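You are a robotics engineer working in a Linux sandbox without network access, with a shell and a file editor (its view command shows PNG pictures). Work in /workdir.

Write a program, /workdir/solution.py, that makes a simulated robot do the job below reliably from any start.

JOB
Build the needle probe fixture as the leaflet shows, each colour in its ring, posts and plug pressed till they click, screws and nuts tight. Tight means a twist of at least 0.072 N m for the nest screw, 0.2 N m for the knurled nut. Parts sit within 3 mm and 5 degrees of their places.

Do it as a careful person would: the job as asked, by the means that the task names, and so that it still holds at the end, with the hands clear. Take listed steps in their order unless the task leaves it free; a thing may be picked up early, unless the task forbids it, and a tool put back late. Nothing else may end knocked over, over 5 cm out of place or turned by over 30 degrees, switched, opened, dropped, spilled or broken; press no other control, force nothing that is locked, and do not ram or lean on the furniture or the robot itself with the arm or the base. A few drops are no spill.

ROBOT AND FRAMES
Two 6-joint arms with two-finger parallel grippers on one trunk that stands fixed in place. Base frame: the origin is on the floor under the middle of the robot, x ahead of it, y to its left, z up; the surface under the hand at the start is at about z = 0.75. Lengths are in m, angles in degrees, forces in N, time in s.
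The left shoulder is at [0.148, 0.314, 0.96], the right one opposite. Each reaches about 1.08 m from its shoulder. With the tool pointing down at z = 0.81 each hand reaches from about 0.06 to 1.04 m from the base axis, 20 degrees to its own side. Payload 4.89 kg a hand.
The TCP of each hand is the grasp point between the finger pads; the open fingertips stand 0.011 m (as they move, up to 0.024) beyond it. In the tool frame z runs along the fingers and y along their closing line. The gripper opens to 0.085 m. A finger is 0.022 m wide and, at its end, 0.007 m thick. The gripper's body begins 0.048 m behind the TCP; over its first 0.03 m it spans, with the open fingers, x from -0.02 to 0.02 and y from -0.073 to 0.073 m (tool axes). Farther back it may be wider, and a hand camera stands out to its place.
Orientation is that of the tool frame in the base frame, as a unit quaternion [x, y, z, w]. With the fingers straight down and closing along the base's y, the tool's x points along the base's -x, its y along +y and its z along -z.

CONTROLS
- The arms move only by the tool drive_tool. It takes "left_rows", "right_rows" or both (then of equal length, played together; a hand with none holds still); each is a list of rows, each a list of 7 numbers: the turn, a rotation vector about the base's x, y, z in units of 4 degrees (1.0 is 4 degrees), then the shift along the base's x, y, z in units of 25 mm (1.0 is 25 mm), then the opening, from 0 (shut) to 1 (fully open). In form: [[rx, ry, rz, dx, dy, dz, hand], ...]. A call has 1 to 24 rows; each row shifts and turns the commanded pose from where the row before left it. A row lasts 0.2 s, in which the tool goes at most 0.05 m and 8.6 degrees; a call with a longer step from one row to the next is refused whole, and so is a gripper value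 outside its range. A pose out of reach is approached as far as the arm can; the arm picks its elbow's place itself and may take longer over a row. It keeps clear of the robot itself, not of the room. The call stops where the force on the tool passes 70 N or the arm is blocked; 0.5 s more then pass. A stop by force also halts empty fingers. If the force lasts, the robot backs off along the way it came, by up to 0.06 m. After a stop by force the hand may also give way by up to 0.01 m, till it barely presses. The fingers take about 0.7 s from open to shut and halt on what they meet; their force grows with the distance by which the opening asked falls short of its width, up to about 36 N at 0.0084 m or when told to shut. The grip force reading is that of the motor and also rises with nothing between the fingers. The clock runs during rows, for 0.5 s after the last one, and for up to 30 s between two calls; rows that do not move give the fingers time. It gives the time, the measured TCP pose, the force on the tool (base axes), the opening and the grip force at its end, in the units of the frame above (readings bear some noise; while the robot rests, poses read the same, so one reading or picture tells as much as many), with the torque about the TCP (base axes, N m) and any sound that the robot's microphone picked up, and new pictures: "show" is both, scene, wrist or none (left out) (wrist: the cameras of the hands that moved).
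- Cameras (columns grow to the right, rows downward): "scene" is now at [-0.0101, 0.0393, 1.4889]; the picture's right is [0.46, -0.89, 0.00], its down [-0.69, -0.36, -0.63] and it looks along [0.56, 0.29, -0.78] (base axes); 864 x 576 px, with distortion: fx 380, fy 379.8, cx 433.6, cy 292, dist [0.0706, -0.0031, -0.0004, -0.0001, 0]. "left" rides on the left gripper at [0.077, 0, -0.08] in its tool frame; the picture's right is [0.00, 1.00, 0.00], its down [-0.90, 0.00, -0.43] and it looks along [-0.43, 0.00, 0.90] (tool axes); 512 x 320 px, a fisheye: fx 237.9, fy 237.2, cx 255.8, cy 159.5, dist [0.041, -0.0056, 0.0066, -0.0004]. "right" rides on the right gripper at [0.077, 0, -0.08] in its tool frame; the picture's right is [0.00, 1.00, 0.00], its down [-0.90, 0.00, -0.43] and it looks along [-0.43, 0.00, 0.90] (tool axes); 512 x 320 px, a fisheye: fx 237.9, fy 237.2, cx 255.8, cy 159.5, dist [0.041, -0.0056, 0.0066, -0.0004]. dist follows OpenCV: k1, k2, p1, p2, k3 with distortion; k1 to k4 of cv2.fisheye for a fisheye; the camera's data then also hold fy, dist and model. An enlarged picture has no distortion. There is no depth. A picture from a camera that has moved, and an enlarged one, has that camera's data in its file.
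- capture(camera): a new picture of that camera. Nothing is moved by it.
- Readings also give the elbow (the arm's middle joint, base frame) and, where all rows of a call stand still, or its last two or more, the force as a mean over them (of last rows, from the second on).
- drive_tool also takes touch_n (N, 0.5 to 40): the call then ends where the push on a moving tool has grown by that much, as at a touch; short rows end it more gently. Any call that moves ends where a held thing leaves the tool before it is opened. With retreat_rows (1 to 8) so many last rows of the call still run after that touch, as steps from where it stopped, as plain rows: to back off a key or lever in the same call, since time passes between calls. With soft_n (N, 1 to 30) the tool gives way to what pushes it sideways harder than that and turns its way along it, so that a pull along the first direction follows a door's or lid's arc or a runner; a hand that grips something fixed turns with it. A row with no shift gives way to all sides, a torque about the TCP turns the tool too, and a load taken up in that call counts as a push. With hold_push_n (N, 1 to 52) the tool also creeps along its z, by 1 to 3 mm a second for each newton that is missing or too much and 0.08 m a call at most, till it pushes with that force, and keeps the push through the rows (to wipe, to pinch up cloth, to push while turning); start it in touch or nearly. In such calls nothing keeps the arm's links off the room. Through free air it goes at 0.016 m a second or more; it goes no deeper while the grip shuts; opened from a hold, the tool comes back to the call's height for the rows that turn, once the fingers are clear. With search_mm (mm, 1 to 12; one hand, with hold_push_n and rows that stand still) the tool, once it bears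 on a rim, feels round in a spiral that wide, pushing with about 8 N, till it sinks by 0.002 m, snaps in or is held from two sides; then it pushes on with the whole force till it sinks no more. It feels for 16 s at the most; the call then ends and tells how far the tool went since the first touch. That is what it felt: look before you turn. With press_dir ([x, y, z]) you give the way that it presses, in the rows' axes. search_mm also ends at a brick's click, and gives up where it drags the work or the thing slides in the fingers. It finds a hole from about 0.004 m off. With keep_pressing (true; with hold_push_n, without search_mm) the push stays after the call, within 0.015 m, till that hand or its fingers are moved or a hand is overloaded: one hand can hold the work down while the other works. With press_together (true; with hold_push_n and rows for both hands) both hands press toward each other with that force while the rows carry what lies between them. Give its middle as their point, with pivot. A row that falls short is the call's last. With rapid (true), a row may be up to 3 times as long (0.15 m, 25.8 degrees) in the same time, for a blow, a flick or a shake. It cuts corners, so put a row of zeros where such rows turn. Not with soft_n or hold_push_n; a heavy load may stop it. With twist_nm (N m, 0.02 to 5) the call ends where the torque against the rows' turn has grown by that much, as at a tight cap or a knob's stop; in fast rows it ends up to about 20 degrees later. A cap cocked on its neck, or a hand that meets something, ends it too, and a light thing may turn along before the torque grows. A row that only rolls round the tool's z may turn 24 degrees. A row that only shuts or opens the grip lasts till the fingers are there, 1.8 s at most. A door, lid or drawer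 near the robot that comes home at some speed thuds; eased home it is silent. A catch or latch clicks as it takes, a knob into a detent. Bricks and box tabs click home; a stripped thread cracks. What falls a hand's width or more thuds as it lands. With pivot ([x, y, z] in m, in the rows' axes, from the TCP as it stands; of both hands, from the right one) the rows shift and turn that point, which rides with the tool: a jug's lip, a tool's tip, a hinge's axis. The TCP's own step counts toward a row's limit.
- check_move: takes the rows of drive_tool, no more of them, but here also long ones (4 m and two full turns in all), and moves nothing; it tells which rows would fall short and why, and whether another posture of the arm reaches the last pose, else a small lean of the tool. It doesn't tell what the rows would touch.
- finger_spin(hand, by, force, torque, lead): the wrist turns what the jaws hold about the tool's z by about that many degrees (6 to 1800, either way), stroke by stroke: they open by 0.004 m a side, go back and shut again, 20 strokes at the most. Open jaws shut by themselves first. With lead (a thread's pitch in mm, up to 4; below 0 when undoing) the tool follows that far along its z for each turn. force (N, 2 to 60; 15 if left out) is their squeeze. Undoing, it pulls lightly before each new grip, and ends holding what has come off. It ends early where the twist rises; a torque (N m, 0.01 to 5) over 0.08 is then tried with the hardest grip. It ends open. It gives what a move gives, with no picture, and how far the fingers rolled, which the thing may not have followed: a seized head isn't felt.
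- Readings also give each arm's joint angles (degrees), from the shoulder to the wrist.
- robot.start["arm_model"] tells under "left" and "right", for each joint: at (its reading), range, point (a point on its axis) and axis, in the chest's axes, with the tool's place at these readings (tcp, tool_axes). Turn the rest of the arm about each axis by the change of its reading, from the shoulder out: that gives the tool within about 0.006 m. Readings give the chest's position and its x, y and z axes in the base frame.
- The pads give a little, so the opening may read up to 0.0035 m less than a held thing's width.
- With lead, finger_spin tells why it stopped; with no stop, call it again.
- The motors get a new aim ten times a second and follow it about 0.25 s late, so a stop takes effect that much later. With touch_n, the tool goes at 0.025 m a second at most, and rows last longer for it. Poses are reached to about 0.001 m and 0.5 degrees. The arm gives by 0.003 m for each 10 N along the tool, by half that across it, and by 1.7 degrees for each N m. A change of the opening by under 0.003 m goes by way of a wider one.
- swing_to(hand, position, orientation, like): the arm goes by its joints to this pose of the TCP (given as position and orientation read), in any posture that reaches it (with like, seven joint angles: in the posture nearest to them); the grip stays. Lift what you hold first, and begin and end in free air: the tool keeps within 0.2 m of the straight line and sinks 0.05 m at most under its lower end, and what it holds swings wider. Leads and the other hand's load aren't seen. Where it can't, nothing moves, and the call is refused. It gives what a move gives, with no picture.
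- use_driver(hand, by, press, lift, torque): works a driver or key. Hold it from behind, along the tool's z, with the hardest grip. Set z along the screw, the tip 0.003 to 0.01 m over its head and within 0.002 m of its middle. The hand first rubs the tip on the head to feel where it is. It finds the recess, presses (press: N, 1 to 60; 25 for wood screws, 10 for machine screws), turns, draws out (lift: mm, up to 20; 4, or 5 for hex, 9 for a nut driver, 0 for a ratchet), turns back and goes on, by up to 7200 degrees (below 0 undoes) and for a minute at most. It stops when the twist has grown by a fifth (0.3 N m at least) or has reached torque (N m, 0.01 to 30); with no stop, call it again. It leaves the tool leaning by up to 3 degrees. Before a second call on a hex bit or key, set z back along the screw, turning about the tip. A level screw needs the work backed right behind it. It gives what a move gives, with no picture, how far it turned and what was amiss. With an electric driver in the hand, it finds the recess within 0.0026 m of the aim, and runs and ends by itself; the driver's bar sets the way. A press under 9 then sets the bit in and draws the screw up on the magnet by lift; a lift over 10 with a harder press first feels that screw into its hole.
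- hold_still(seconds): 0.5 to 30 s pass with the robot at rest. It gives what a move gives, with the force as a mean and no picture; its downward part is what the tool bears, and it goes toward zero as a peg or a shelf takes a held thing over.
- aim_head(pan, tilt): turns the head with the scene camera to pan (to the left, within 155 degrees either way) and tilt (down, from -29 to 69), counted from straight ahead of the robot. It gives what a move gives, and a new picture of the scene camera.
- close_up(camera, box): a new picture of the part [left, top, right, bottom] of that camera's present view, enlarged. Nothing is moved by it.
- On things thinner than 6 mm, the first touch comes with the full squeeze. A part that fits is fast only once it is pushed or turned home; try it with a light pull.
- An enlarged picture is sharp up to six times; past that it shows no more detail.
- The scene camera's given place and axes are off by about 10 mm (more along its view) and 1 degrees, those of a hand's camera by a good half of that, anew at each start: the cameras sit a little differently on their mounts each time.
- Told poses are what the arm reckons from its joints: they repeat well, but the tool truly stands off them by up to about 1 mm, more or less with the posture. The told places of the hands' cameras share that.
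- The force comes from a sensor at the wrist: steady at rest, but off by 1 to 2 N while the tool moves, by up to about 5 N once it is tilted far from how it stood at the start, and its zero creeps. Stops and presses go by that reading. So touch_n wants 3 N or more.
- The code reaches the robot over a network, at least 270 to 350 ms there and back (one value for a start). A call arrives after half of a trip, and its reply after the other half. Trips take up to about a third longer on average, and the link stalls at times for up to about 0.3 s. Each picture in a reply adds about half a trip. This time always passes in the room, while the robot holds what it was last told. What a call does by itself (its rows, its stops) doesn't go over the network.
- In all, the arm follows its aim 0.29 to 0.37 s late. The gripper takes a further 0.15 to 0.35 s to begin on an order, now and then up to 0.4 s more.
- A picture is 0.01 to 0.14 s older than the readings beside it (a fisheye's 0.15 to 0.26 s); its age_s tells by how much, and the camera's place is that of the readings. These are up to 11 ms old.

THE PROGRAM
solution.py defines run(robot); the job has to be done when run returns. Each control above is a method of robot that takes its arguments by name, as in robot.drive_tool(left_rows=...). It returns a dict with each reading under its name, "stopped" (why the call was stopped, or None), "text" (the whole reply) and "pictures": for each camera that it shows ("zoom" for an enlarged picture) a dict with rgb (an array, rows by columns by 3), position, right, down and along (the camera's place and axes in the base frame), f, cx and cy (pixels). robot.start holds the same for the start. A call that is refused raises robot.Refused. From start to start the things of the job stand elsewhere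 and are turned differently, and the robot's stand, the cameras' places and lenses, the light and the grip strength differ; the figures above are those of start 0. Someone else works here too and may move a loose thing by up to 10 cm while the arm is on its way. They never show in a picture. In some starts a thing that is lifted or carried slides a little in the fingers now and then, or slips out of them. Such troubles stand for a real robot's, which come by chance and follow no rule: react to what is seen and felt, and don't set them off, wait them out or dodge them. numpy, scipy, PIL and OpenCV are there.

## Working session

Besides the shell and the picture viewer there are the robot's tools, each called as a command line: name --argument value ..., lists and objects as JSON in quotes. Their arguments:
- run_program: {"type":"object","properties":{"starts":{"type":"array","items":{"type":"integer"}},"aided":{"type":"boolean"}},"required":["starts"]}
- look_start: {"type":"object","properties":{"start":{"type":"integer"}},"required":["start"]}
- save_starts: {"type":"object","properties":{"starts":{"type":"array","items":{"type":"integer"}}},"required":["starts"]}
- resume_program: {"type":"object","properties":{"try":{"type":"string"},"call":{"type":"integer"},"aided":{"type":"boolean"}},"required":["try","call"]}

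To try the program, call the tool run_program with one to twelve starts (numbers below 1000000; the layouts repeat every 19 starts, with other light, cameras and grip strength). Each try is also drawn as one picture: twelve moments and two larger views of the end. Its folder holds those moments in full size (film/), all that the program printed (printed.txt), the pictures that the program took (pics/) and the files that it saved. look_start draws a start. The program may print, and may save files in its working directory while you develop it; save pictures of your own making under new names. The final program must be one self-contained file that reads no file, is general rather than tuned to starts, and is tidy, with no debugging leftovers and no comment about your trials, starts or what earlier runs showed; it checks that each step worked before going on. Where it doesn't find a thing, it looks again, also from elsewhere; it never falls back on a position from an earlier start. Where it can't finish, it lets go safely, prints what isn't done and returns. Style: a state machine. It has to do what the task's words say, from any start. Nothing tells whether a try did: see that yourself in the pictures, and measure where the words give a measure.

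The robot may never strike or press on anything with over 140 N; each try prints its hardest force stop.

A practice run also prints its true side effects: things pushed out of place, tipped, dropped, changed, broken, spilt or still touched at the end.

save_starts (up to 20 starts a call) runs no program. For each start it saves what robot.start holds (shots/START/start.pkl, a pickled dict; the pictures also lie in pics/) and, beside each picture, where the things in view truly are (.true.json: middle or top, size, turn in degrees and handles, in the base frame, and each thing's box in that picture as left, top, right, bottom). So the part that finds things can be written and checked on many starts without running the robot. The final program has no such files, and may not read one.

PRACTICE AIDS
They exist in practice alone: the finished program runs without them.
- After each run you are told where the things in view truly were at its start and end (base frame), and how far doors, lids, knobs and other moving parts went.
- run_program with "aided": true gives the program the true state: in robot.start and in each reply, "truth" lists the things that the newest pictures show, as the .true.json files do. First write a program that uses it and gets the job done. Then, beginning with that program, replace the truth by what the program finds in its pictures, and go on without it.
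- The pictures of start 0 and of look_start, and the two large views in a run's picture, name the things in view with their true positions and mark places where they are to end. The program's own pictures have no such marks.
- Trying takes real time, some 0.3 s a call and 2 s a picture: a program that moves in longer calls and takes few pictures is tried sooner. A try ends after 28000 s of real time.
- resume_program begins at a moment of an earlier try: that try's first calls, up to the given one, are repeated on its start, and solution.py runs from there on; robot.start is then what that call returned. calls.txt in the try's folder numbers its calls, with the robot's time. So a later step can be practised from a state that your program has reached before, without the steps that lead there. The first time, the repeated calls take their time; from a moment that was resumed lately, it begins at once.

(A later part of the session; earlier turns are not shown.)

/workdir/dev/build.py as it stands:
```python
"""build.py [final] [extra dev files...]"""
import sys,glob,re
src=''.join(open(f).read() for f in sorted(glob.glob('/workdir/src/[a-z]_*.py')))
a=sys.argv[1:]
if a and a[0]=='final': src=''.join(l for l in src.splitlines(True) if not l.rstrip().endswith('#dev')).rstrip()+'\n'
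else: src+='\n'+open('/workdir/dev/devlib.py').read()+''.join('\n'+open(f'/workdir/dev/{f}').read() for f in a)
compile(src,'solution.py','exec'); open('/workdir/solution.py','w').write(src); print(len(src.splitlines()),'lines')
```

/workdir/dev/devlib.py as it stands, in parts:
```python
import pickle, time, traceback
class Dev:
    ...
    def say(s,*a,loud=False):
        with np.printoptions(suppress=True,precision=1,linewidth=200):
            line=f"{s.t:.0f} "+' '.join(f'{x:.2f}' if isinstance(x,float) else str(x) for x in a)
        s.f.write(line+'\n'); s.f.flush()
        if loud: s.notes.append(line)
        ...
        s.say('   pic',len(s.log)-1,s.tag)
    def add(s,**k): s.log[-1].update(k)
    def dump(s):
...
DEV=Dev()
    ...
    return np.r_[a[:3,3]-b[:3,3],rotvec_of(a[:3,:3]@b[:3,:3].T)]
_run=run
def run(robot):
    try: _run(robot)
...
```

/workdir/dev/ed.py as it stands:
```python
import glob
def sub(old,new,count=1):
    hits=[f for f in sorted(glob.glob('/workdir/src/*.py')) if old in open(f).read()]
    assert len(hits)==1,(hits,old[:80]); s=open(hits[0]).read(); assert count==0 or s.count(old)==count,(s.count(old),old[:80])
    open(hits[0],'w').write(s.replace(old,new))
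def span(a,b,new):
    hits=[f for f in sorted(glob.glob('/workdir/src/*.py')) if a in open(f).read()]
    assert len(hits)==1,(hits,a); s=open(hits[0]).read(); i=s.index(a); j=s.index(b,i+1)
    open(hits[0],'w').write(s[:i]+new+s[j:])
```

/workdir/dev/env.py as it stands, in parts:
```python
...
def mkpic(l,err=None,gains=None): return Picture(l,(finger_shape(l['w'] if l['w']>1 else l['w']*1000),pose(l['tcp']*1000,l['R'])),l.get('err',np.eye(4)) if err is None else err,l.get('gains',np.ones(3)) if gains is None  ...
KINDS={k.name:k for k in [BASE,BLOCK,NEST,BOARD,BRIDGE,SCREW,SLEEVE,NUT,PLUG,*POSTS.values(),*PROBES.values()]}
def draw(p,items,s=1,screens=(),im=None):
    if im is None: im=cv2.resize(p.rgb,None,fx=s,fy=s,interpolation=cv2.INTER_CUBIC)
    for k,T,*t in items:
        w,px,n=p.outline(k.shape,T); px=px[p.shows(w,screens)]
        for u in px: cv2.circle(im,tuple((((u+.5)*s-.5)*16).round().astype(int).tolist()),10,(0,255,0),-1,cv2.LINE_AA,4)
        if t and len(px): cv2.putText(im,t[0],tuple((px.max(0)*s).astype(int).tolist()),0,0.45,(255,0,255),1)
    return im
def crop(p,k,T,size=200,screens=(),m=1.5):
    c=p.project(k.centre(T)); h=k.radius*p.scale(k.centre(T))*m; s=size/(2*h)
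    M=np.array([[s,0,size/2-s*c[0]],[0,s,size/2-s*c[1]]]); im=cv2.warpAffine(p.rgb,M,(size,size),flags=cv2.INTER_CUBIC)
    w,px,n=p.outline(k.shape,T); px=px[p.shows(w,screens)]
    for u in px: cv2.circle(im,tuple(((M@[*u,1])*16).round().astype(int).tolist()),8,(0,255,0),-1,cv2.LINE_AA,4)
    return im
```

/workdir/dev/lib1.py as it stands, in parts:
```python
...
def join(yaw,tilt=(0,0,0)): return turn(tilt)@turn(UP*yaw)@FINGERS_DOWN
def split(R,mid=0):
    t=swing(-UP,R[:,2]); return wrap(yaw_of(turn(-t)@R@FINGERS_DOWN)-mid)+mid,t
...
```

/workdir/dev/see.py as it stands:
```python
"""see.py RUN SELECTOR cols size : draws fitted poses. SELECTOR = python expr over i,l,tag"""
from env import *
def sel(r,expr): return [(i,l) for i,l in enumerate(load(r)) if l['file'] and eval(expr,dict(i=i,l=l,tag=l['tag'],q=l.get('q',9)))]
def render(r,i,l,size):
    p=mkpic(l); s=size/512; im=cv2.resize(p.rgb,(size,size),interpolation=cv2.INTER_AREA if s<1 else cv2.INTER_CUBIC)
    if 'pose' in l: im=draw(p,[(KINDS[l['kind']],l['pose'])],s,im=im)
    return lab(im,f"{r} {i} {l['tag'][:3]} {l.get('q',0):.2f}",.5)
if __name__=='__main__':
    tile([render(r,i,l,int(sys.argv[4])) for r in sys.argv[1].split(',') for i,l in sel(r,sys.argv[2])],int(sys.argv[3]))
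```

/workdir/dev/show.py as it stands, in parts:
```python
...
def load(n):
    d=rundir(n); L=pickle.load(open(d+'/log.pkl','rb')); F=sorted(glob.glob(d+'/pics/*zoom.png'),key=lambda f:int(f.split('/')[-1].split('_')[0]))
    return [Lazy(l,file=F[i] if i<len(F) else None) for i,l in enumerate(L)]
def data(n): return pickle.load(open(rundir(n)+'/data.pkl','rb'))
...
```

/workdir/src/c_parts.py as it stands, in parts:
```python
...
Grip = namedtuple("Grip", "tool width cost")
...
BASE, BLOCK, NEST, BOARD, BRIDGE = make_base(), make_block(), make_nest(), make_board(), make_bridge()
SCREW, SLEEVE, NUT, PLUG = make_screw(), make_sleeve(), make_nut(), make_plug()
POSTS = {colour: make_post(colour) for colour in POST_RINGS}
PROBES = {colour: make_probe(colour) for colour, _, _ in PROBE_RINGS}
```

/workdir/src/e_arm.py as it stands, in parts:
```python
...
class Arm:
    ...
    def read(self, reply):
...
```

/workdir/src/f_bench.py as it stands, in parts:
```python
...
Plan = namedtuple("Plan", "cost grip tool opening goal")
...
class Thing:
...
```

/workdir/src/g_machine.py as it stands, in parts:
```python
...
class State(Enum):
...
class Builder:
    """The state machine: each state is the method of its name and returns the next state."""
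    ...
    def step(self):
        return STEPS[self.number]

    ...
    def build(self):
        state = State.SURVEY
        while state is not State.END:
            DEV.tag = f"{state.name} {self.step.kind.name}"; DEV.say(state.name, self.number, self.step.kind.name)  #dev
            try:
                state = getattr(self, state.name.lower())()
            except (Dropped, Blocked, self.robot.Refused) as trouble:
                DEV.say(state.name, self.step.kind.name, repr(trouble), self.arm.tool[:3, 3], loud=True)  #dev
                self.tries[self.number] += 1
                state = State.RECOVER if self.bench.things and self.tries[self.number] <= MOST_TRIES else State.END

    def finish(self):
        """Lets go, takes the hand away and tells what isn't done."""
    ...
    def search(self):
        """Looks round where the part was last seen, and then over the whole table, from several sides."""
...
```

View /workdir/start0/pics/000_scene.png

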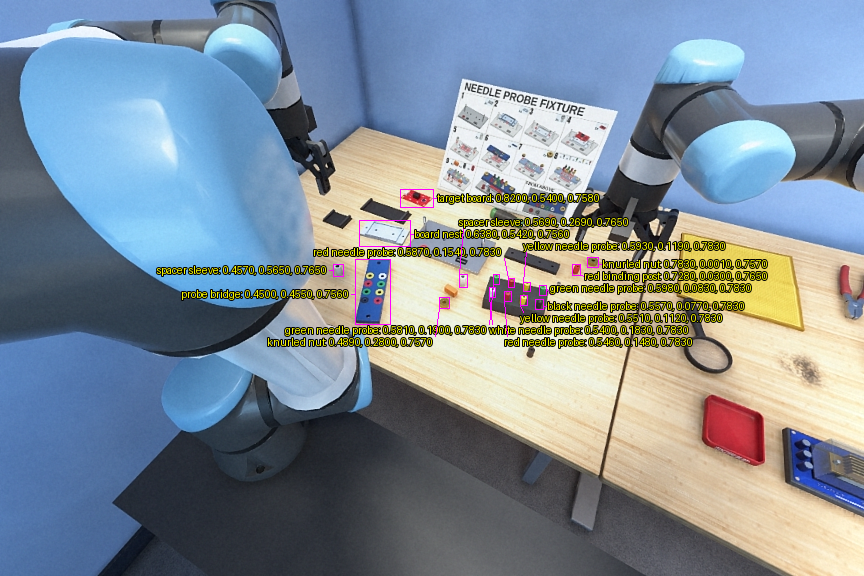

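```bash
cd /workdir; for r in 0 1 13 18; do echo == $r; grep -n "heard" runs/012_start$r/trace.txt | head -5; done; grep "stroke" -B3 runs/012_start0/trace.txt | sed -n 110,175p | cut -c1-200; ls runs/012_start0 runs/012_start0/film
```

```text
== 0
== 1
== 13
== 18
481      . [679.6 406.6 797.4] y112 l15 w8.8 g36.0 F[-3.7, -0.5, 0.7] M[-0.06, -0.05, -0.09] 
483      . [680.3 406.5 797.6] y68 l15 w8.8 g35.7 F[-4.9, -1.3, 0.4] M[0.01, -0.07, -0.04] 
483   stroke 27 0 -0.04
486      . [680.4 406.7 797.7] y112 l15 w11.6 g0.1 F[-1.2, -0.4, 0.3] M[0.07, -0.15, -0.09] 
488      . [679.6 406.6 797.6] y112 l15 w8.8 g35.6 F[-3.7, -1.0, 0.6] M[0.02, -0.13, -0.08] 
490      . [680.3 406.6 797.5] y68 l15 w8.8 g36.0 F[-4.2, -1.4, 0.1] M[-0.04, -0.13, -0.05] 
490   stroke 28 0 -0.05
493      . [680.4 406.7 797.7] y112 l15 w11.6 g0.1 F[-1.1, -0.2, 0.2] M[0.04, -0.13, -0.08] 
495      . [679.5 406.7 797.4] y112 l15 w8.8 g36.1 F[-2.1, -0.3, 0.2] M[-0.02, -0.08, -0.09] 
497      . [679.9 406.5 797.3] y68 l15 w8.8 g35.8 F[-4.4, -1.3, 0.2] M[-0.06, -0.13, -0.06] 
497   stroke 29 0 -0.06
500      . [680.  406.7 797.6] y112 l15 w11.6 g0.1 F[-0.9, -0.2, 0.2] M[0.03, -0.11, -0.08] 
502      . [679.5 406.6 797.3] y112 l15 w8.8 g35.1 F[-3.9, -0.7, 0.7] M[-0.05, -0.15, -0.08] 
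504      . [680.1 406.8 797.5] y68 l14 w8.8 g35.9 F[-3.7, -1.4, 0.5] M[-0.09, -0.13, -0.07] 
504   stroke 30 0 -0.07
507      . [679.9 407.  797.7] y112 l15 w11.6 g0.0 F[-1.1, 0.2, 0.4] M[-0.02, -0.13, -0.08] 
509      . [679.6 406.6 797.3] y112 l15 w8.8 g35.9 F[-3.5, -0.8, 0.3] M[-0.01, -0.09, -0.08] 
511      . [680.4 406.8 797.1] y68 l15 w8.8 g35.9 F[-4.6, -0.9, 0.5] M[0.03, -0.11, -0.06] 
511   stroke 31 0 -0.06
514      . [680.1 406.4 797.4] y112 l15 w11.6 g0.0 F[-0.6, -0.1, 0.6] M[0.02, -0.08, -0.08] 
516      . [679.6 406.6 797.5] y112 l15 w8.8 g35.9 F[-1.7, -0.6, 0.5] M[0.02, -0.04, -0.07] 
518      . [680.1 406.6 797.4] y68 l15 w8.8 g35.8 F[-4.8, 0.3, 1.3] M[0.03, -0.06, 0.01] 
518   stroke 32 0 0.01
521      . [679.8 407.  797.7] y112 l15 w11.6 g0.1 F[-0.9, 0.0, 0.5] M[0.0, -0.11, -0.06] 
523      . [679.4 406.5 797.5] y112 l15 w8.8 g35.6 F[-1.8, -0.3, 0.4] M[0.01, -0.09, -0.06] 
526      . [680.5 406.9 797.5] y68 l15 w8.8 g35.5 F[-3.9, 0.1, 0.4] M[0.02, -0.09, 0.02] 
526   stroke 33 0 0.02
528      . [679.8 406.4 797.8] y112 l15 w11.6 g0.0 F[-1.1, 0.2, 0.5] M[-0.02, -0.15, -0.09] 
530      . [679.5 406.4 797.7] y112 l15 w8.8 g35.5 F[-2.0, -0.3, 0.4] M[0.0, -0.13, -0.09] 
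532      . [680.1 406.7 797.6] y68 l15 w8.8 g36.0 F[-5.7, 0.0, 0.4] M[0.05, -0.07, 0.03] 
532   stroke 34 0 0.03
536      . [679.4 407.  797.8] y112 l15 w11.6 g0.0 F[-1.3, -0.1, 0.3] M[0.04, -0.15, -0.08] 
537      . [679.2 406.8 797.6] y112 l15 w8.8 g35.6 F[-2.3, -0.2, 0.4] M[-0.01, -0.12, -0.06] 
540      . [680.5 407.2 797.6] y68 l15 w8.8 g35.5 F[-4.6, 0.5, 0.3] M[0.01, -0.12, 0.01] 
540   stroke 35 0 0.01
543      . [680.1 406.7 797.8] y112 l15 w11.6 g0.0 F[-1.0, 0.1, 0.4] M[-0.01, -0.12, -0.07] 
544      . [679.3 406.5 797.5] y112 l15 w8.8 g35.3 F[-2.8, -0.4, 0.3] M[-0.02, -0.05, -0.11] 
547      . [680.3 406.8 797.4] y68 l15 w8.8 g35.9 F[-5.5, 0.1, 0.4] M[-0.04, -0.04, 0.0] 
547   stroke 36 0 0.00
551      . [680.4 406.6 797.6] y112 l15 w11.6 g0.0 F[-1.6, 0.0, 0.0] M[0.02, -0.2, -0.09] 
552      . [679.7 406.4 797.3] y112 l15 w8.8 g35.5 F[-4.4, -0.3, 1.2] M[-0.07, -0.16, -0.1] 
555      . [680.2 406.9 797.5] y68 l15 w8.8 g36.4 F[-4.6, 0.9, -0.1] M[-0.01, -0.12, 0.0] 
555   stroke 37 0 0.00
558      . [680.2 406.5 797.7] y112 l15 w11.6 g0.1 F[-1.1, 0.1, 0.3] M[0.0, -0.14, -0.09] 
560      . [679.7 406.3 797.4] y112 l15 w8.8 g35.6 F[-3.0, -0.1, 0.3] M[-0.05, -0.06, -0.08] 
562      . [680.3 407.  797.3] y68 l15 w8.8 g35.8 F[-1.7, 2.1, 0.3] M[0.0, -0.05, -0.03] 
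562   stroke 38 0 -0.03
565      . [680.2 406.7 797.5] y112 l15 w11.6 g0.1 F[-0.9, 0.4, 0.3] M[-0.05, -0.1, -0.06] 
566      . [679.6 406.6 797.4] y112 l15 w8.8 g35.8 F[-3.5, -0.2, 0.5] M[-0.03, -0.04, -0.07] 
569      . [680.4 407.  797.4] y68 l15 w8.8 g35.7 F[-6.2, 0.9, 1.2] M[-0.04, -0.09, -0.01] 
569   stroke 39 0 -0.01
572      . [680.1 406.8 797.6] y112 l15 w11.6 g0.1 F[-1.2, 0.2, 0.3] M[-0.01, -0.15, -0.07] 
574      . [679.4 406.5 797.7] y112 l15 w8.8 g35.8 F[-3.6, -0.6, 0.2] M[-0.07, -0.06, -0.09] 
576      . [680.1 406.7 797.2] y68 l15 w8.8 g36.0 F[-2.5, -0.6, 0.3] M[-0.06, -0.15, -0.03] 
576   stroke 40 0 -0.03
579      . [679.9 406.6 797.4] y112 l15 w11.6 g0.0 F[-1.2, 0.6, 0.1] M[-0.05, -0.15, -0.07] 
580      . [679.5 406.7 797.5] y112 l15 w8.8 g35.3 F[-3.2, -0.5, 0.1] M[0.02, -0.11, -0.09] 
583      . [680.2 407.  797.4] y68 l15 w8.8 g36.1 F[-5.2, 0.8, 1.7] M[-0.05, -0.11, -0.05] 
583   stroke 41 0 -0.05
586      . [679.9 407.  797.6] y112 l15 w11.6 g0.0 F[-1.3, 0.5, 0.3] M[-0.05, -0.16, -0.09] 
588      . [679.3 406.8 797.5] y112 l15 w8.8 g35.6 F[-4.0, -1.3, 3.5] M[-0.01, -0.12, -0.07] 
590      . [680.5 406.7 797.3] y68 l15 w8.8 g35.6 F[-2.7, -0.6, 0.5] M[-0.03, -0.13, -0.04] 
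590   stroke 42 0 -0.04
593      . [680.4 406.6 797.4] y112 l15 w11.6 g0.1 F[-1.2, 0.0, 0.3] M[0.01, -0.14, -0.09] 
595      . [679.6 406.5 797.7] y112 l15 w8.8 g36.0 F[0.0, 0.4, 0.3] M[0.02, -0.08, -0.06] 
597      . [681.9 406.3 800.5] y68 l15 w0.0 g26.4 F[-1.4, -1.3, 7.0] M[-0.09, -0.18, -0.06] 
runs/012_start0:
calls.txt
data.pkl
film
film.png
log.pkl
pics
printed.txt
solution.py
trace.txt

runs/012_start0/film:
00_0s.png
01_26s.png
02_60s.png
03_128s.png
04_166s.png
05_212s.png
06_268s.png
07_333s.png
08_415s.png
09_547s.png
10_678s.png
11_798s.png
```

```bash
cd /workdir; cat > dev/strokes.py <<'E'
import sys,re
for r in sys.argv[1:]:
    L=open(f'/workdir/runs/{r}/trace.txt').read().split('\n')
    print('==',r)
    out=[]
    for i,l in enumerate(L):
        if ' stroke ' in l:
            def p(s):
                m=re.search(r'\. \[(.*?)\] y(\S+) l(\S+) w(\S+) g(\S+) F\[(.*?)\] M\[(.*?)\](.*)',s)
                return dict(z=float(m[1].split()[2]),y=int(m[2]),w=float(m[4]),g=float(m[5]),F=eval(m[6]),M=eval(m[7]),t=m[8])
            a,b=p(L[i-2]),p(L[i-1])
            out.append(f"{l.split()[2]}:z{a['z']:.1f} w{b['w']:.1f} y{b['y']} dM{b['M'][2]-a['M'][2]:+.2f} Fz{b['F'][2]:.0f}{'*' if 'torque' in b['t'] else ''}")
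    for k in range(24,len(out),4): print(' | '.join(out[k:k+4]))
E
python3 dev/strokes.py 012_start0 012_start1 012_start13 012_start18
```

```text
== 012_start0
24:z797.5 w8.8 y67 dM+0.02 Fz0 | 25:z797.6 w8.8 y67 dM+0.00 Fz0 | 26:z797.4 w8.8 y67 dM-0.02 Fz1 | 27:z797.4 w8.8 y68 dM+0.05 Fz0
28:z797.6 w8.8 y68 dM+0.03 Fz0 | 29:z797.4 w8.8 y68 dM+0.03 Fz0 | 30:z797.3 w8.8 y68 dM+0.01 Fz0 | 31:z797.3 w8.8 y68 dM+0.02 Fz0
32:z797.5 w8.8 y68 dM+0.08 Fz1 | 33:z797.5 w8.8 y68 dM+0.08 Fz0 | 34:z797.7 w8.8 y68 dM+0.12 Fz0 | 35:z797.6 w8.8 y68 dM+0.07 Fz0
36:z797.5 w8.8 y68 dM+0.11 Fz0 | 37:z797.3 w8.8 y68 dM+0.10 Fz-0 | 38:z797.4 w8.8 y68 dM+0.05 Fz0 | 39:z797.4 w8.8 y68 dM+0.06 Fz1
40:z797.7 w8.8 y68 dM+0.06 Fz0 | 41:z797.5 w8.8 y68 dM+0.04 Fz2 | 42:z797.5 w8.8 y68 dM+0.03 Fz0 | 43:z797.7 w0.0 y68 dM+0.00 Fz7
44:z797.6 w8.8 y68 dM+0.05 Fz0 | 45:z797.7 w0.0 y68 dM+0.02 Fz7 | 46:z797.5 w8.8 y68 dM+0.05 Fz0 | 47:z797.5 w8.8 y68 dM+0.02 Fz0
48:z797.6 w8.8 y68 dM+0.02 Fz-0 | 49:z797.6 w8.8 y68 dM+0.00 Fz3 | 50:z797.2 w8.8 y68 dM+0.02 Fz2 | 51:z797.5 w8.8 y68 dM+0.03 Fz1
52:z797.2 w8.8 y68 dM+0.00 Fz1 | 53:z797.5 w0.0 y68 dM+0.01 Fz8 | 54:z797.8 w0.0 y68 dM+0.00 Fz7 | 55:z797.4 w8.8 y68 dM-0.05 Fz1
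56:z797.5 w8.8 y68 dM-0.07 Fz0 | 57:z797.4 w8.8 y68 dM-0.01 Fz2 | 58:z797.5 w0.0 y67 dM-0.03 Fz7 | 59:z797.6 w0.0 y68 dM-0.01 Fz8
60:z797.7 w0.0 y68 dM-0.02 Fz7 | 61:z797.6 w0.0 y68 dM-0.02 Fz8 | 62:z797.3 w8.8 y68 dM+0.04 Fz1 | 63:z797.5 w8.8 y67 dM+0.01 Fz2
64:z797.4 w0.0 y68 dM-0.04 Fz8 | 65:z797.6 w0.0 y68 dM-0.05 Fz8 | 66:z797.7 w0.0 y68 dM+0.01 Fz8 | 67:z797.7 w0.0 y68 dM+0.00 Fz6
68:z797.3 w8.8 y68 dM-0.01 Fz1 | 69:z797.6 w0.0 y68 dM-0.03 Fz8
== 012_start1
24:z797.1 w8.7 y68 dM+0.03 Fz-0 | 25:z797.4 w8.7 y68 dM+0.02 Fz0 | 26:z797.3 w8.7 y68 dM+0.02 Fz-0 | 27:z797.3 w8.7 y68 dM+0.04 Fz0
28:z797.3 w8.7 y68 dM+0.04 Fz-0 | 29:z797.3 w8.7 y68 dM-0.01 Fz-0 | 30:z797.4 w8.7 y68 dM+0.01 Fz-1 | 31:z797.1 w8.7 y68 dM+0.07 Fz-0
32:z798.0 w8.7 y68 dM+0.08 Fz-0 | 33:z797.4 w8.7 y82 dM-0.05 Fz1* | 34:z797.1 w8.7 y106 dM-0.03 Fz0* | 35:z797.4 w8.7 y107 dM-0.06 Fz-1*
36:z797.4 w8.7 y97 dM-0.09 Fz0* | 37:z797.1 w8.7 y107 dM-0.04 Fz2* | 38:z797.2 w8.7 y103 dM-0.02 Fz-1* | 39:z797.3 w8.7 y104 dM-0.05 Fz-0*
40:z797.2 w8.7 y105 dM-0.05 Fz1* | 41:z797.2 w8.7 y102 dM-0.05 Fz1* | 42:z797.2 w8.7 y103 dM-0.08 Fz-1* | 43:z797.1 w8.7 y101 dM-0.11 Fz-1*
44:z797.2 w8.7 y101 dM-0.01 Fz0* | 45:z797.5 w8.7 y100 dM-0.06 Fz0* | 46:z797.0 w8.7 y101 dM+0.02 Fz0* | 47:z797.4 w8.7 y99 dM-0.06 Fz-0*
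48:z797.1 w8.7 y102 dM-0.03 Fz-0* | 49:z797.1 w8.7 y101 dM+0.00 Fz1* | 50:z797.1 w8.7 y100 dM-0.03 Fz-0* | 51:z797.2 w8.7 y99 dM+0.02 Fz0*
52:z797.2 w8.7 y101 dM-0.04 Fz0* | 53:z797.2 w8.7 y98 dM-0.02 Fz-1* | 54:z797.2 w8.7 y98 dM-0.03 Fz0* | 55:z797.4 w8.7 y98 dM-0.01 Fz0*
56:z797.0 w8.7 y97 dM-0.10 Fz-0* | 57:z797.2 w8.7 y97 dM-0.04 Fz-0* | 58:z797.1 w8.7 y100 dM-0.07 Fz0* | 59:z797.2 w8.7 y97 dM-0.06 Fz-0*
60:z797.3 w8.7 y94 dM-0.01 Fz-0* | 61:z797.2 w8.7 y97 dM-0.03 Fz-0* | 62:z797.3 w8.7 y99 dM-0.04 Fz-1* | 63:z797.1 w8.7 y97 dM-0.06 Fz-0*
64:z797.2 w8.7 y96 dM+0.00 Fz6* | 65:z797.1 w8.7 y97 dM-0.07 Fz-1* | 66:z797.3 w8.7 y96 dM-0.03 Fz-0* | 67:z797.6 w8.7 y97 dM-0.03 Fz-0*
68:z797.1 w8.7 y96 dM+0.02 Fz-1* | 69:z797.3 w8.7 y96 dM-0.03 Fz0*
== 012_start13
24:z797.3 w8.7 y69 dM+0.06 Fz-1 | 25:z797.2 w8.7 y68 dM+0.06 Fz-1 | 26:z797.4 w8.7 y69 dM+0.06 Fz-1 | 27:z797.3 w8.7 y68 dM+0.07 Fz-1
28:z797.1 w8.7 y69 dM+0.05 Fz-1 | 29:z797.4 w8.7 y69 dM+0.03 Fz-0 | 30:z797.2 w8.7 y69 dM+0.03 Fz-1 | 31:z797.3 w8.7 y73 dM+0.04 Fz-1*
32:z797.6 w8.7 y68 dM+0.05 Fz-1 | 33:z797.1 w8.7 y96 dM-0.04 Fz-1* | 34:z797.3 w8.7 y95 dM-0.04 Fz-1* | 35:z797.3 w8.7 y88 dM-0.02 Fz-1*
36:z797.2 w8.7 y76 dM-0.06 Fz-1* | 37:z797.2 w8.7 y83 dM-0.04 Fz-0* | 38:z797.7 w0.0 y69 dM+0.01 Fz4 | 39:z797.7 w8.7 y68 dM+0.05 Fz-1
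40:z797.2 w8.7 y110 dM-0.07 Fz-0* | 41:z797.3 w8.7 y112 dM-0.04 Fz-2* | 42:z797.4 w8.7 y83 dM+0.00 Fz-1* | 43:z797.4 w8.7 y111 dM-0.05 Fz-1*
44:z797.5 w8.7 y111 dM-0.03 Fz-1* | 45:z797.6 w8.7 y78 dM-0.05 Fz-1* | 46:z797.1 w8.7 y111 dM-0.03 Fz-0* | 47:z797.3 w8.7 y110 dM-0.02 Fz-1*
48:z797.4 w8.7 y111 dM+0.02 Fz-1* | 49:z797.4 w8.7 y111 dM-0.03 Fz-1* | 50:z797.4 w8.7 y111 dM-0.01 Fz-1* | 51:z797.2 w8.7 y110 dM+0.00 Fz-1*
52:z797.3 w8.7 y75 dM-0.03 Fz-1* | 53:z797.2 w8.7 y72 dM-0.04 Fz-0* | 54:z797.0 w8.7 y111 dM-0.02 Fz-1* | 55:z797.2 w8.7 y105 dM-0.13 Fz-1*
56:z797.0 w8.7 y110 dM-0.02 Fz-0* | 57:z797.1 w8.7 y108 dM-0.06 Fz-2* | 58:z797.3 w8.7 y110 dM-0.06 Fz-1* | 59:z797.4 w8.7 y110 dM-0.01 Fz-1*
60:z797.3 w8.7 y111 dM-0.01 Fz-0* | 61:z797.1 w8.7 y111 dM-0.01 Fz-1* | 62:z797.1 w8.7 y109 dM-0.02 Fz-2* | 63:z797.2 w8.7 y104 dM-0.08 Fz-1*
64:z797.2 w8.7 y110 dM-0.04 Fz3* | 65:z797.1 w8.7 y111 dM-0.01 Fz-1* | 66:z797.1 w8.7 y110 dM+0.00 Fz-1* | 67:z797.1 w8.7 y105 dM-0.03 Fz-1*
68:z797.0 w8.7 y111 dM-0.01 Fz-1* | 69:z797.2 w8.7 y110 dM-0.06 Fz-1*
== 012_start18
24:z796.7 w8.6 y68 dM-0.01 Fz-1 | 25:z796.6 w8.6 y68 dM-0.01 Fz-1 | 26:z796.7 w8.6 y68 dM+0.00 Fz-1 | 27:z796.5 w8.6 y68 dM+0.00 Fz-1
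28:z796.8 w8.6 y68 dM+0.00 Fz-0 | 29:z796.8 w8.6 y68 dM-0.02 Fz-1 | 30:z796.6 w8.6 y68 dM-0.01 Fz-1 | 31:z796.4 w8.6 y68 dM-0.01 Fz-0
32:z796.7 w8.6 y68 dM-0.03 Fz0 | 33:z796.6 w8.6 y68 dM+0.05 Fz-0 | 34:z796.6 w8.6 y68 dM+0.05 Fz-1 | 35:z796.4 w8.6 y68 dM+0.08 Fz-1
36:z796.4 w8.6 y68 dM+0.05 Fz-1 | 37:z796.6 w8.6 y68 dM+0.04 Fz-1 | 38:z797.0 w8.6 y68 dM+0.05 Fz-1 | 39:z796.5 w8.6 y93 dM-0.05 Fz1*
40:z796.8 w8.6 y68 dM+0.03 Fz-1 | 41:z796.5 w8.6 y68 dM+0.07 Fz-1 | 42:z796.6 w8.6 y68 dM+0.06 Fz1 | 43:z796.6 w8.6 y68 dM+0.03 Fz-1
44:z796.7 w8.6 y68 dM+0.03 Fz0 | 45:z796.8 w8.6 y69 dM+0.03 Fz-1 | 46:z796.4 w8.6 y68 dM+0.04 Fz-1 | 47:z796.6 w8.6 y68 dM+0.02 Fz-1
48:z796.9 w8.6 y68 dM+0.03 Fz-1 | 49:z796.5 w8.6 y68 dM-0.03 Fz-1 | 50:z797.0 w0.0 y68 dM-0.04 Fz5 | 51:z796.6 w8.6 y68 dM+0.01 Fz-1
52:z796.7 w8.6 y68 dM-0.01 Fz-1 | 53:z797.0 w8.6 y68 dM-0.01 Fz-1 | 54:z796.9 w0.0 y69 dM-0.01 Fz4 | 55:z796.4 w8.6 y68 dM-0.02 Fz-1
56:z796.9 w0.0 y68 dM-0.02 Fz5 | 57:z796.8 w0.0 y68 dM-0.01 Fz5 | 58:z796.7 w0.0 y68 dM-0.02 Fz5 | 59:z796.5 w8.6 y68 dM-0.04 Fz-1
60:z796.5 w8.6 y68 dM-0.04 Fz5 | 61:z796.4 w8.6 y68 dM-0.01 Fz-1 | 62:z796.7 w8.6 y68 dM-0.02 Fz-1 | 63:z796.9 w0.0 y68 dM-0.04 Fz5
64:z796.9 w0.0 y68 dM+0.01 Fz5 | 65:z796.4 w0.0 y68 dM-0.02 Fz5 | 66:z796.8 w0.0 y69 dM+0.00 Fz4 | 67:z796.6 w8.6 y68 dM-0.06 Fz-1
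68:z796.8 w0.0 y68 dM-0.01 Fz5 | 69:z796.6 w0.0 y68 dM-0.01 Fz6
```

```bash
cd /workdir; for r in 0 1 13 18; do grep "stroke 3[0] " -B2 runs/012_start$r/trace.txt | cut -c1-160; cat runs/012_start$r/printed.txt | tail -4 | cut -c1-200; done; sed -n '1,3p;150,156p' runs/012_start18/calls.txt | cut -c1-200; grep -n "TURN_SCREW" -A6 runs/012_start18/trace.txt | cut -c1-200
```

```text
502      . [679.5 406.6 797.3] y112 l15 w8.8 g35.1 F[-3.9, -0.7, 0.7] M[-0.05, -0.15, -0.08] 
504      . [680.1 406.8 797.5] y68 l14 w8.8 g35.9 F[-3.7, -1.4, 0.5] M[-0.09, -0.13, -0.07] 
504   stroke 30 0 -0.07
186   seat nest 5.00
188 put back nest
791 screw 69 False
sim 798 real 1032 cpu 62
370      . [778.6 407.9 797.4] y112 l15 w8.7 g41.6 F[-0.1, -0.4, -0.5] M[0.05, 0.12, 0.0] 
372      . [780.1 407.5 797.5] y68 l15 w8.7 g41.6 F[-1.8, -3.3, -0.6] M[-0.01, 0.02, 0.01] 
372   stroke 30 0 0.01
69 cal [ 0.8  1.4  0.4 -0.5  0.6  0. ] [780.2 350.4 749.7] -89.99 0.11
69 stock 22
575 screw 69 False
sim 581 real 803 cpu 50
491      . [679.1 407.2 797.2] y113 l15 w8.7 g41.9 F[-1.4, -1.0, -0.8] M[0.04, 0.13, 0.03] 
493      . [680.1 407.2 797. ] y69 l15 w8.7 g41.7 F[-0.8, -2.8, -1.1] M[0.17, 0.16, 0.06] 
493   stroke 30 0 0.06
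71 cal [-2.2  1.1  0.4  0.2  0.1  0.1] [680.2 349.5 749.6] -89.95 0.12
71 stock 21
705 screw 69 False
sim 711 real 863 cpu 60
378      . [678.3 407.1 796.6] y112 l15 w8.6 g28.4 F[-1.9, -0.6, -0.9] M[-0.02, 0.08, -0.01] 
380      . [679.5 407.2 796.4] y68 l15 w8.6 g29.4 F[-0.6, -1.2, -0.8] M[0.01, -0.06, -0.02] 
380   stroke 30 0 -0.02
71 cal [-3.8  5.3 -9.  -0.3 -0.   0.1] [679.3 349.  749.1] -90.12 0.17
71 stock 22
671 screw 69 False
sim 678 real 904 cpu 49
1 1.2 s drive_tool
2 4.8 s drive_tool
3 7.5 s drive_tool
150 373.1 s drive_tool
151 375.9 s drive_tool
152 377.5 s drive_tool
153 379.7 s drive_tool
154 382.4 s drive_tool
155 384.0 s drive_tool
156 386.2 s drive_tool
96:173 TURN_SCREW 1 screw
97-176      . [679.5 406.5 868.3] y112 l15 w11.5 g0.2 F[0.0, 0.0, -0.2] M[0.01, 0.03, -0.01] 
98-180      . [679.7 407.  798.9] y112 l15 w11.5 g0.1 F[-0.2, 0.4, 0.0] M[-0.06, -0.02, 0.0] 
99-182      . [679.5 407.  798.8] y112 l15 w8.6 g29.0 F[-0.9, 0.1, 0.1] M[-0.07, 0.01, 0.01] 
100-184      . [680.2 406.7 798.9] y68 l15 w8.6 g29.0 F[1.2, -2.2, 0.6] M[0.02, -0.06, 0.01] 
101-184   stroke 0 0 0.01
102-187      . [678.4 407.  799.4] y112 l15 w11.5 g0.1 F[0.2, 0.3, -0.3] M[-0.04, 0.04, 0.0] 
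```

View /workdir/runs/012_start18/film.png

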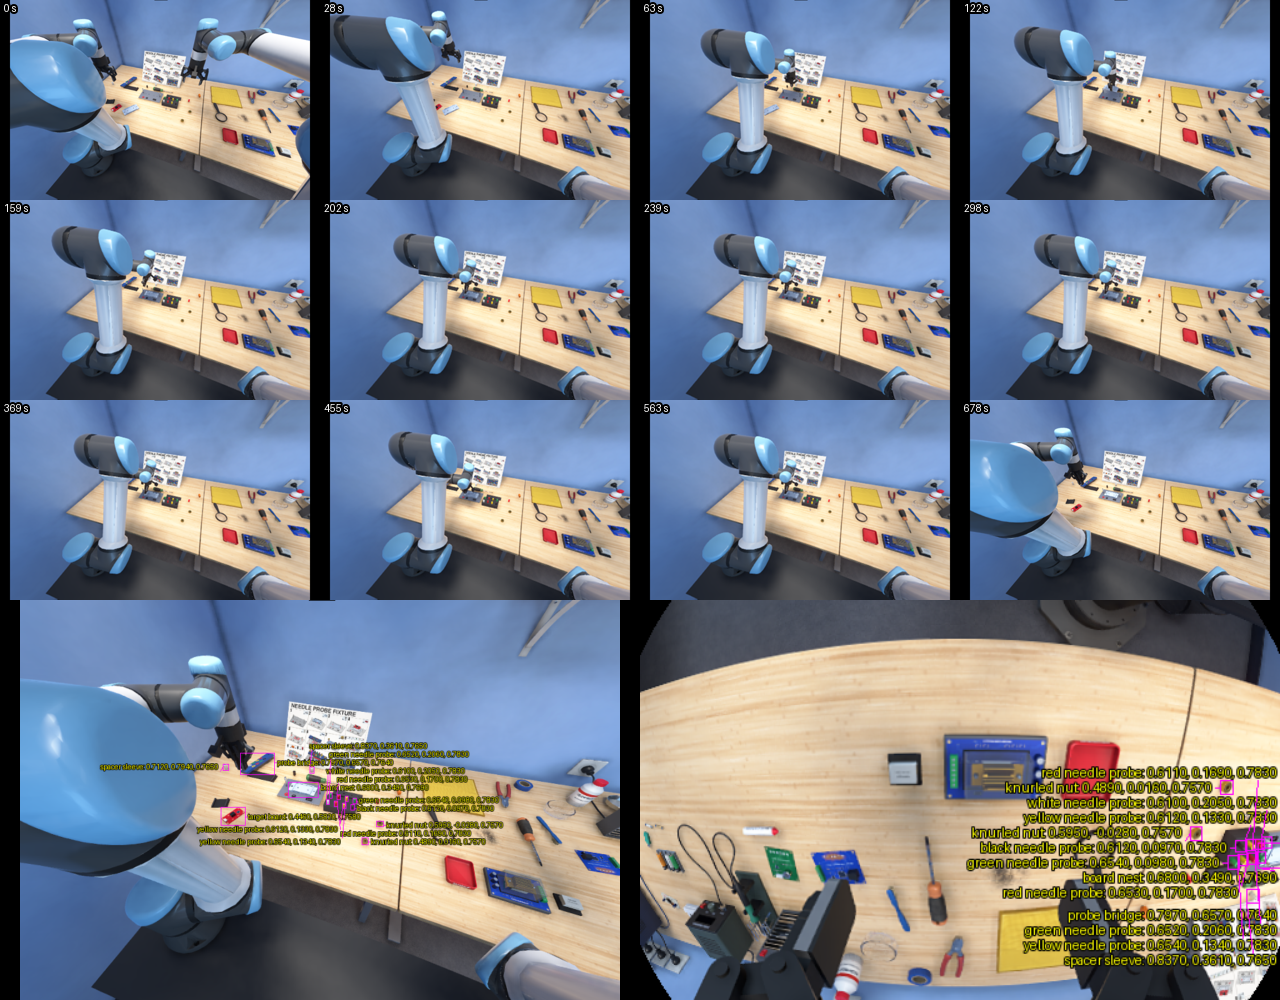

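```bash
cd /workdir/dev; python3 see.py 12_18,12_0 "i in (6,9,10)" 3 480; grep -o '"name": "[^"]*"' ../shots/*/pics/*.true.json | cut -d: -f3 | sort | uniq -c
```

```text
     66  "black needle probe"
     66  "board nest"
    132  "green needle probe"
    117  "knurled nut"
     48  "nest screw"
     66  "probe bridge"
     33  "red binding post"
    132  "red needle probe"
    132  "spacer sleeve"
     66  "target board"
     66  "white needle probe"
    132  "yellow needle probe"
```

View /tmp/a.png

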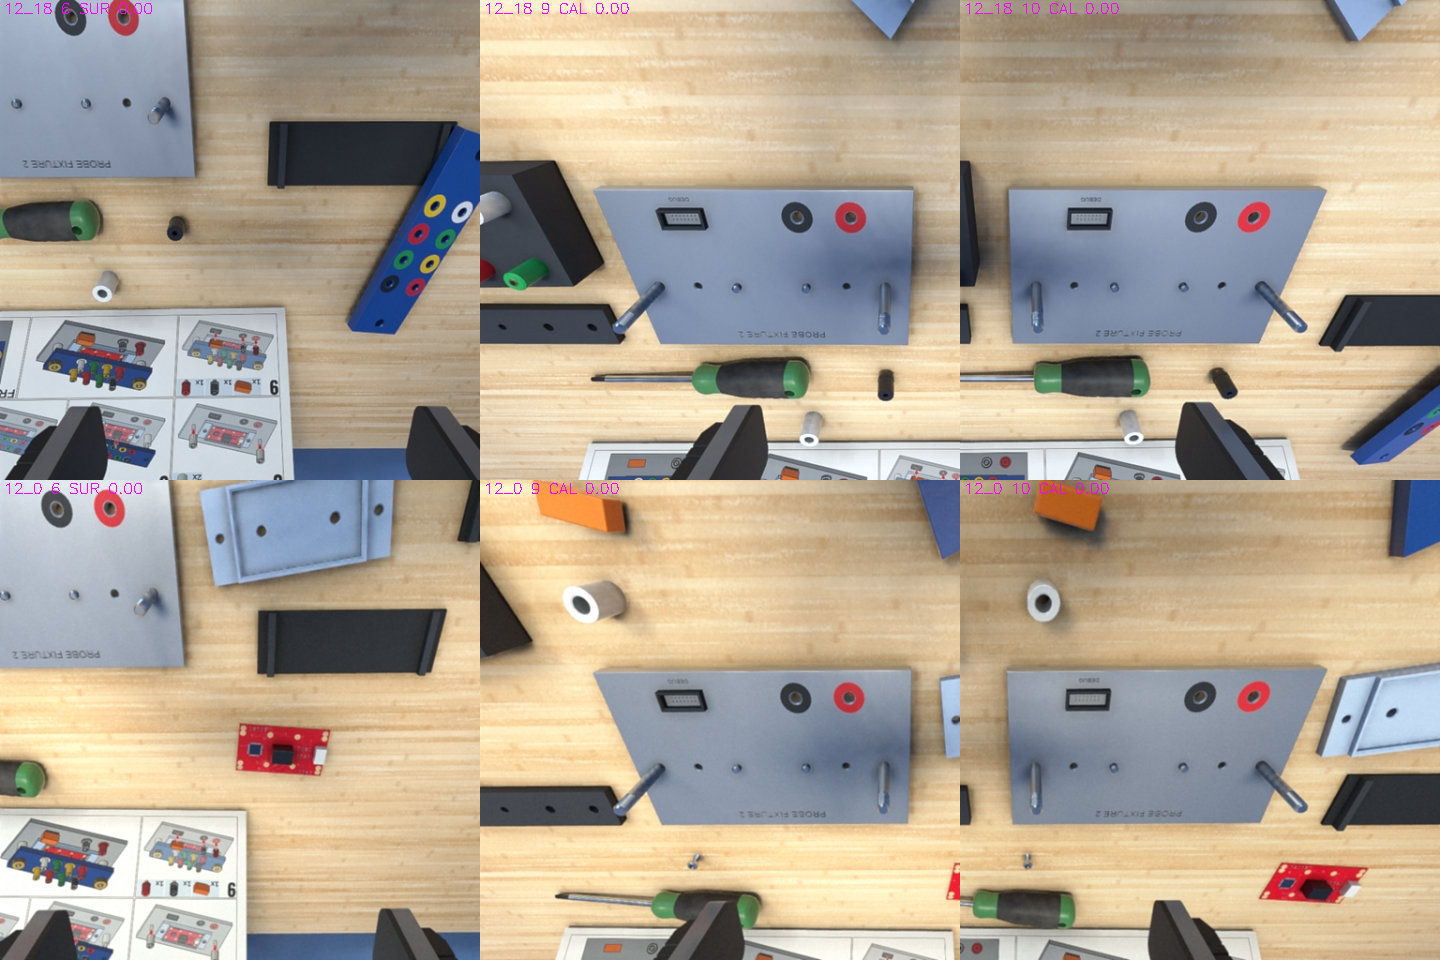

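```bash
cd /workdir/dev; cat show.py | head -30; python3 - <<'E'
s=open('devlib.py').read()
s=s.replace("    def add(s,**k)","""    def snap(s,b,state):
        ts=b.bench.things; ix=lambda t: ts.index(t) if t in ts else None
        d=dict(t=s.t,state=state.name,things=[(t.kind.name,t.pose,t.loose) for t in ts],thing=ix(b.thing),fitted={n:ix(t) for n,t in b.fitted.items()},
               plan=b.plan and (b.plan[0],tuple(b.plan[1]),*b.plan[2:]),
               b={k:v for k,v in vars(b).items() if k not in('robot','arm','bench','pictures','thing','fitted','plan')},
               bench={k:v for k,v in vars(b.bench).items() if k not in('things',)},
               arm={k:v for k,v in vars(b.arm).items() if k not in('robot','lens')},lens=dict(b.arm.lens,rgb=np.zeros((320,512,0))))
        s.data.setdefault('snaps',[]).append((s.t,state.name,b.number,zlib.compress(pickle.dumps(d))))
    def add(s,**k)""").replace("import pickle,","import pickle, zlib, base64,")
s=s.replace("_run=run\n","""KINDS={k.name:k for k in [BASE,BLOCK,NEST,BOARD,BRIDGE,SCREW,SLEEVE,NUT,PLUG,*POSTS.values(),*PROBES.values()]}
def restore(robot,blob):
    d=pickle.loads(zlib.decompress(base64.b64decode(blob)))
    class R: start=dict(robot.start,pictures={'left':d['lens']})
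    b=Builder(R); b.robot=b.arm.robot=robot
    vars(b).update(d['b']); vars(b.bench).update(d['bench']); vars(b.arm).update(d['arm'])
    ts=b.bench.things=[Thing(KINDS[n],p) for n,p,_ in d['things']]
    for t,x in zip(ts,d['things']): t.loose=x[2]
    b.thing=None if d['thing'] is None else ts[d['thing']]; b.fitted={n:ts[i] for n,i in d['fitted'].items()}
    b.plan=d['plan'] and Plan(d['plan'][0],Grip(*d['plan'][1]),*d['plan'][2:])
    DEV.first=State[d['state']]
    return b
_run=run
""")
open('devlib.py','w').write(s)
from ed import *
sub("""        state = State.SURVEY
""","""        state = State.SURVEY
        state = getattr(DEV, 'first', state)  #dev
""")
sub("DEV.say(state.name, self.number, self.step.kind.name)  #dev","DEV.say(state.name, self.number, self.step.kind.name); DEV.snap(self, state)  #dev")
E
cat > resume.py <<'E'
"""resume.py RUNDIR TIME [STATE] : writes dev/_res.py (add to build.py) and prints the call number"""
import sys,pickle,base64
r=f'/workdir/runs/{sys.argv[1]}'; t=float(sys.argv[2])
sn=[s for s in pickle.load(open(r+'/data.pkl','rb'))['snaps'] if len(sys.argv)<4 or s[1]==sys.argv[3]]
s=min(sn,key=lambda s:abs(s[0]-t))
calls=[l.split() for l in open(r+'/calls.txt')]
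c=min(calls,key=lambda c:abs(float(c[1])-s[0]))
print(s[:3],'call',c)
open('/workdir/dev/_res.py','w').write(f"BLOB={base64.b64encode(s[3])!r}\ndef _run(robot):\n    b=restore(robot,BLOB); b.build(); b.finish()\n")
E
python3 - <<'E'
import pickle,numpy as np
d=pickle.load(open('/workdir/runs/012_start18/data.pkl','rb'))
print({k:np.round(v,5).tolist() for k,v in d.items() if k!='ground'})
s=pickle.load(open('/workdir/shots/18/start.pkl','rb'))
print({k:v for k,v in s['pictures']['left'].items() if k!='rgb'}, s['left_position'],s['left_orientation'])
E
```

```text
import pickle,sys,glob,numpy as np,cv2
def tile(ims,cols,out='/tmp/a.png',size=None):
    if size: ims=[cv2.resize(i,(size,int(size*i.shape[0]/i.shape[1])),interpolation=cv2.INTER_AREA if size<i.shape[1] else cv2.INTER_CUBIC) for i in ims]
    h=max(i.shape[0] for i in ims); w=max(i.shape[1] for i in ims)
    rows=(len(ims)+cols-1)//cols
    W=np.zeros((h*rows,w*cols,3),np.uint8)
    for j,i in enumerate(ims): W[j//cols*h:j//cols*h+i.shape[0],j%cols*w:j%cols*w+i.shape[1]]=i
    cv2.imwrite(out,W[...,::-1])
def lab(im,t,s=0.6):
    im=np.ascontiguousarray(im).copy(); cv2.putText(im,str(t),(3,int(26*s)),0,s,(255,0,255),2 if s>0.5 else 1); return im
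def rundir(n):
    n=str(n); a,_,b=n.partition('_')
    return sorted(glob.glob(f'/workdir/runs/{int(a):03d}_'+('start'+b.replace('start','') if b else '*')))[0]
class Lazy(dict):
    def __getitem__(s,k):
        if k=='rgb' and dict.get(s,'rgb') is None: return cv2.imread(s['file'])[...,::-1].copy()
        return dict.__getitem__(s,k)
def load(n):
    d=rundir(n); L=pickle.load(open(d+'/log.pkl','rb')); F=sorted(glob.glob(d+'/pics/*zoom.png'),key=lambda f:int(f.split('/')[-1].split('_')[0]))
    return [Lazy(l,file=F[i] if i<len(F) else None) for i,l in enumerate(L)]
def data(n): return pickle.load(open(rundir(n)+'/data.pkl','rb'))
if __name__=='__main__':
    L=load(sys.argv[1]); idx=eval(sys.argv[2]) if sys.argv[2]!='all' else range(len(L))
    tile([lab(L[i]['rgb'],f"{i} {L[i]['tag']}") for i in idx],int(sys.argv[3]),size=int(sys.argv[4]))
{'err': [[1.0, -0.00093, -0.00027, -3.80465], [0.00093, 0.99998, 0.00571, 5.32637], [0.00026, -0.00571, 0.99998, -9.01571], [0.0, 0.0, 0.0, 1.0]], 'base': [[-0.00202, 1.0, 0.0, 679.3333], [-1.0, -0.00202, 0.0, 349.02919], [0.0, 0.0, 1.0, 749.09507], [0.0, 0.0, 0.0, 1.0]], 'gains': [1.08758, 1.03466, 1.0]}
{'position': array([0.3777, 0.5468, 1.1394]), 'right': array([ 0.0033,  1.    , -0.0014]), 'down': array([ 0.9032, -0.0023,  0.4292]), 'along': array([ 0.4292, -0.0027, -0.9032]), 'f': 237.9, 'cx': 255.8, 'cy': 159.5, 'fy': 237.2, 'dist': array([ 0.041 , -0.0056,  0.0066, -0.0004]), 'model': 'fisheye', 'age_s': 0.212} [0.4547, 0.5467, 1.0599] [0.001, 1.0, 0.0, -0.001]
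```

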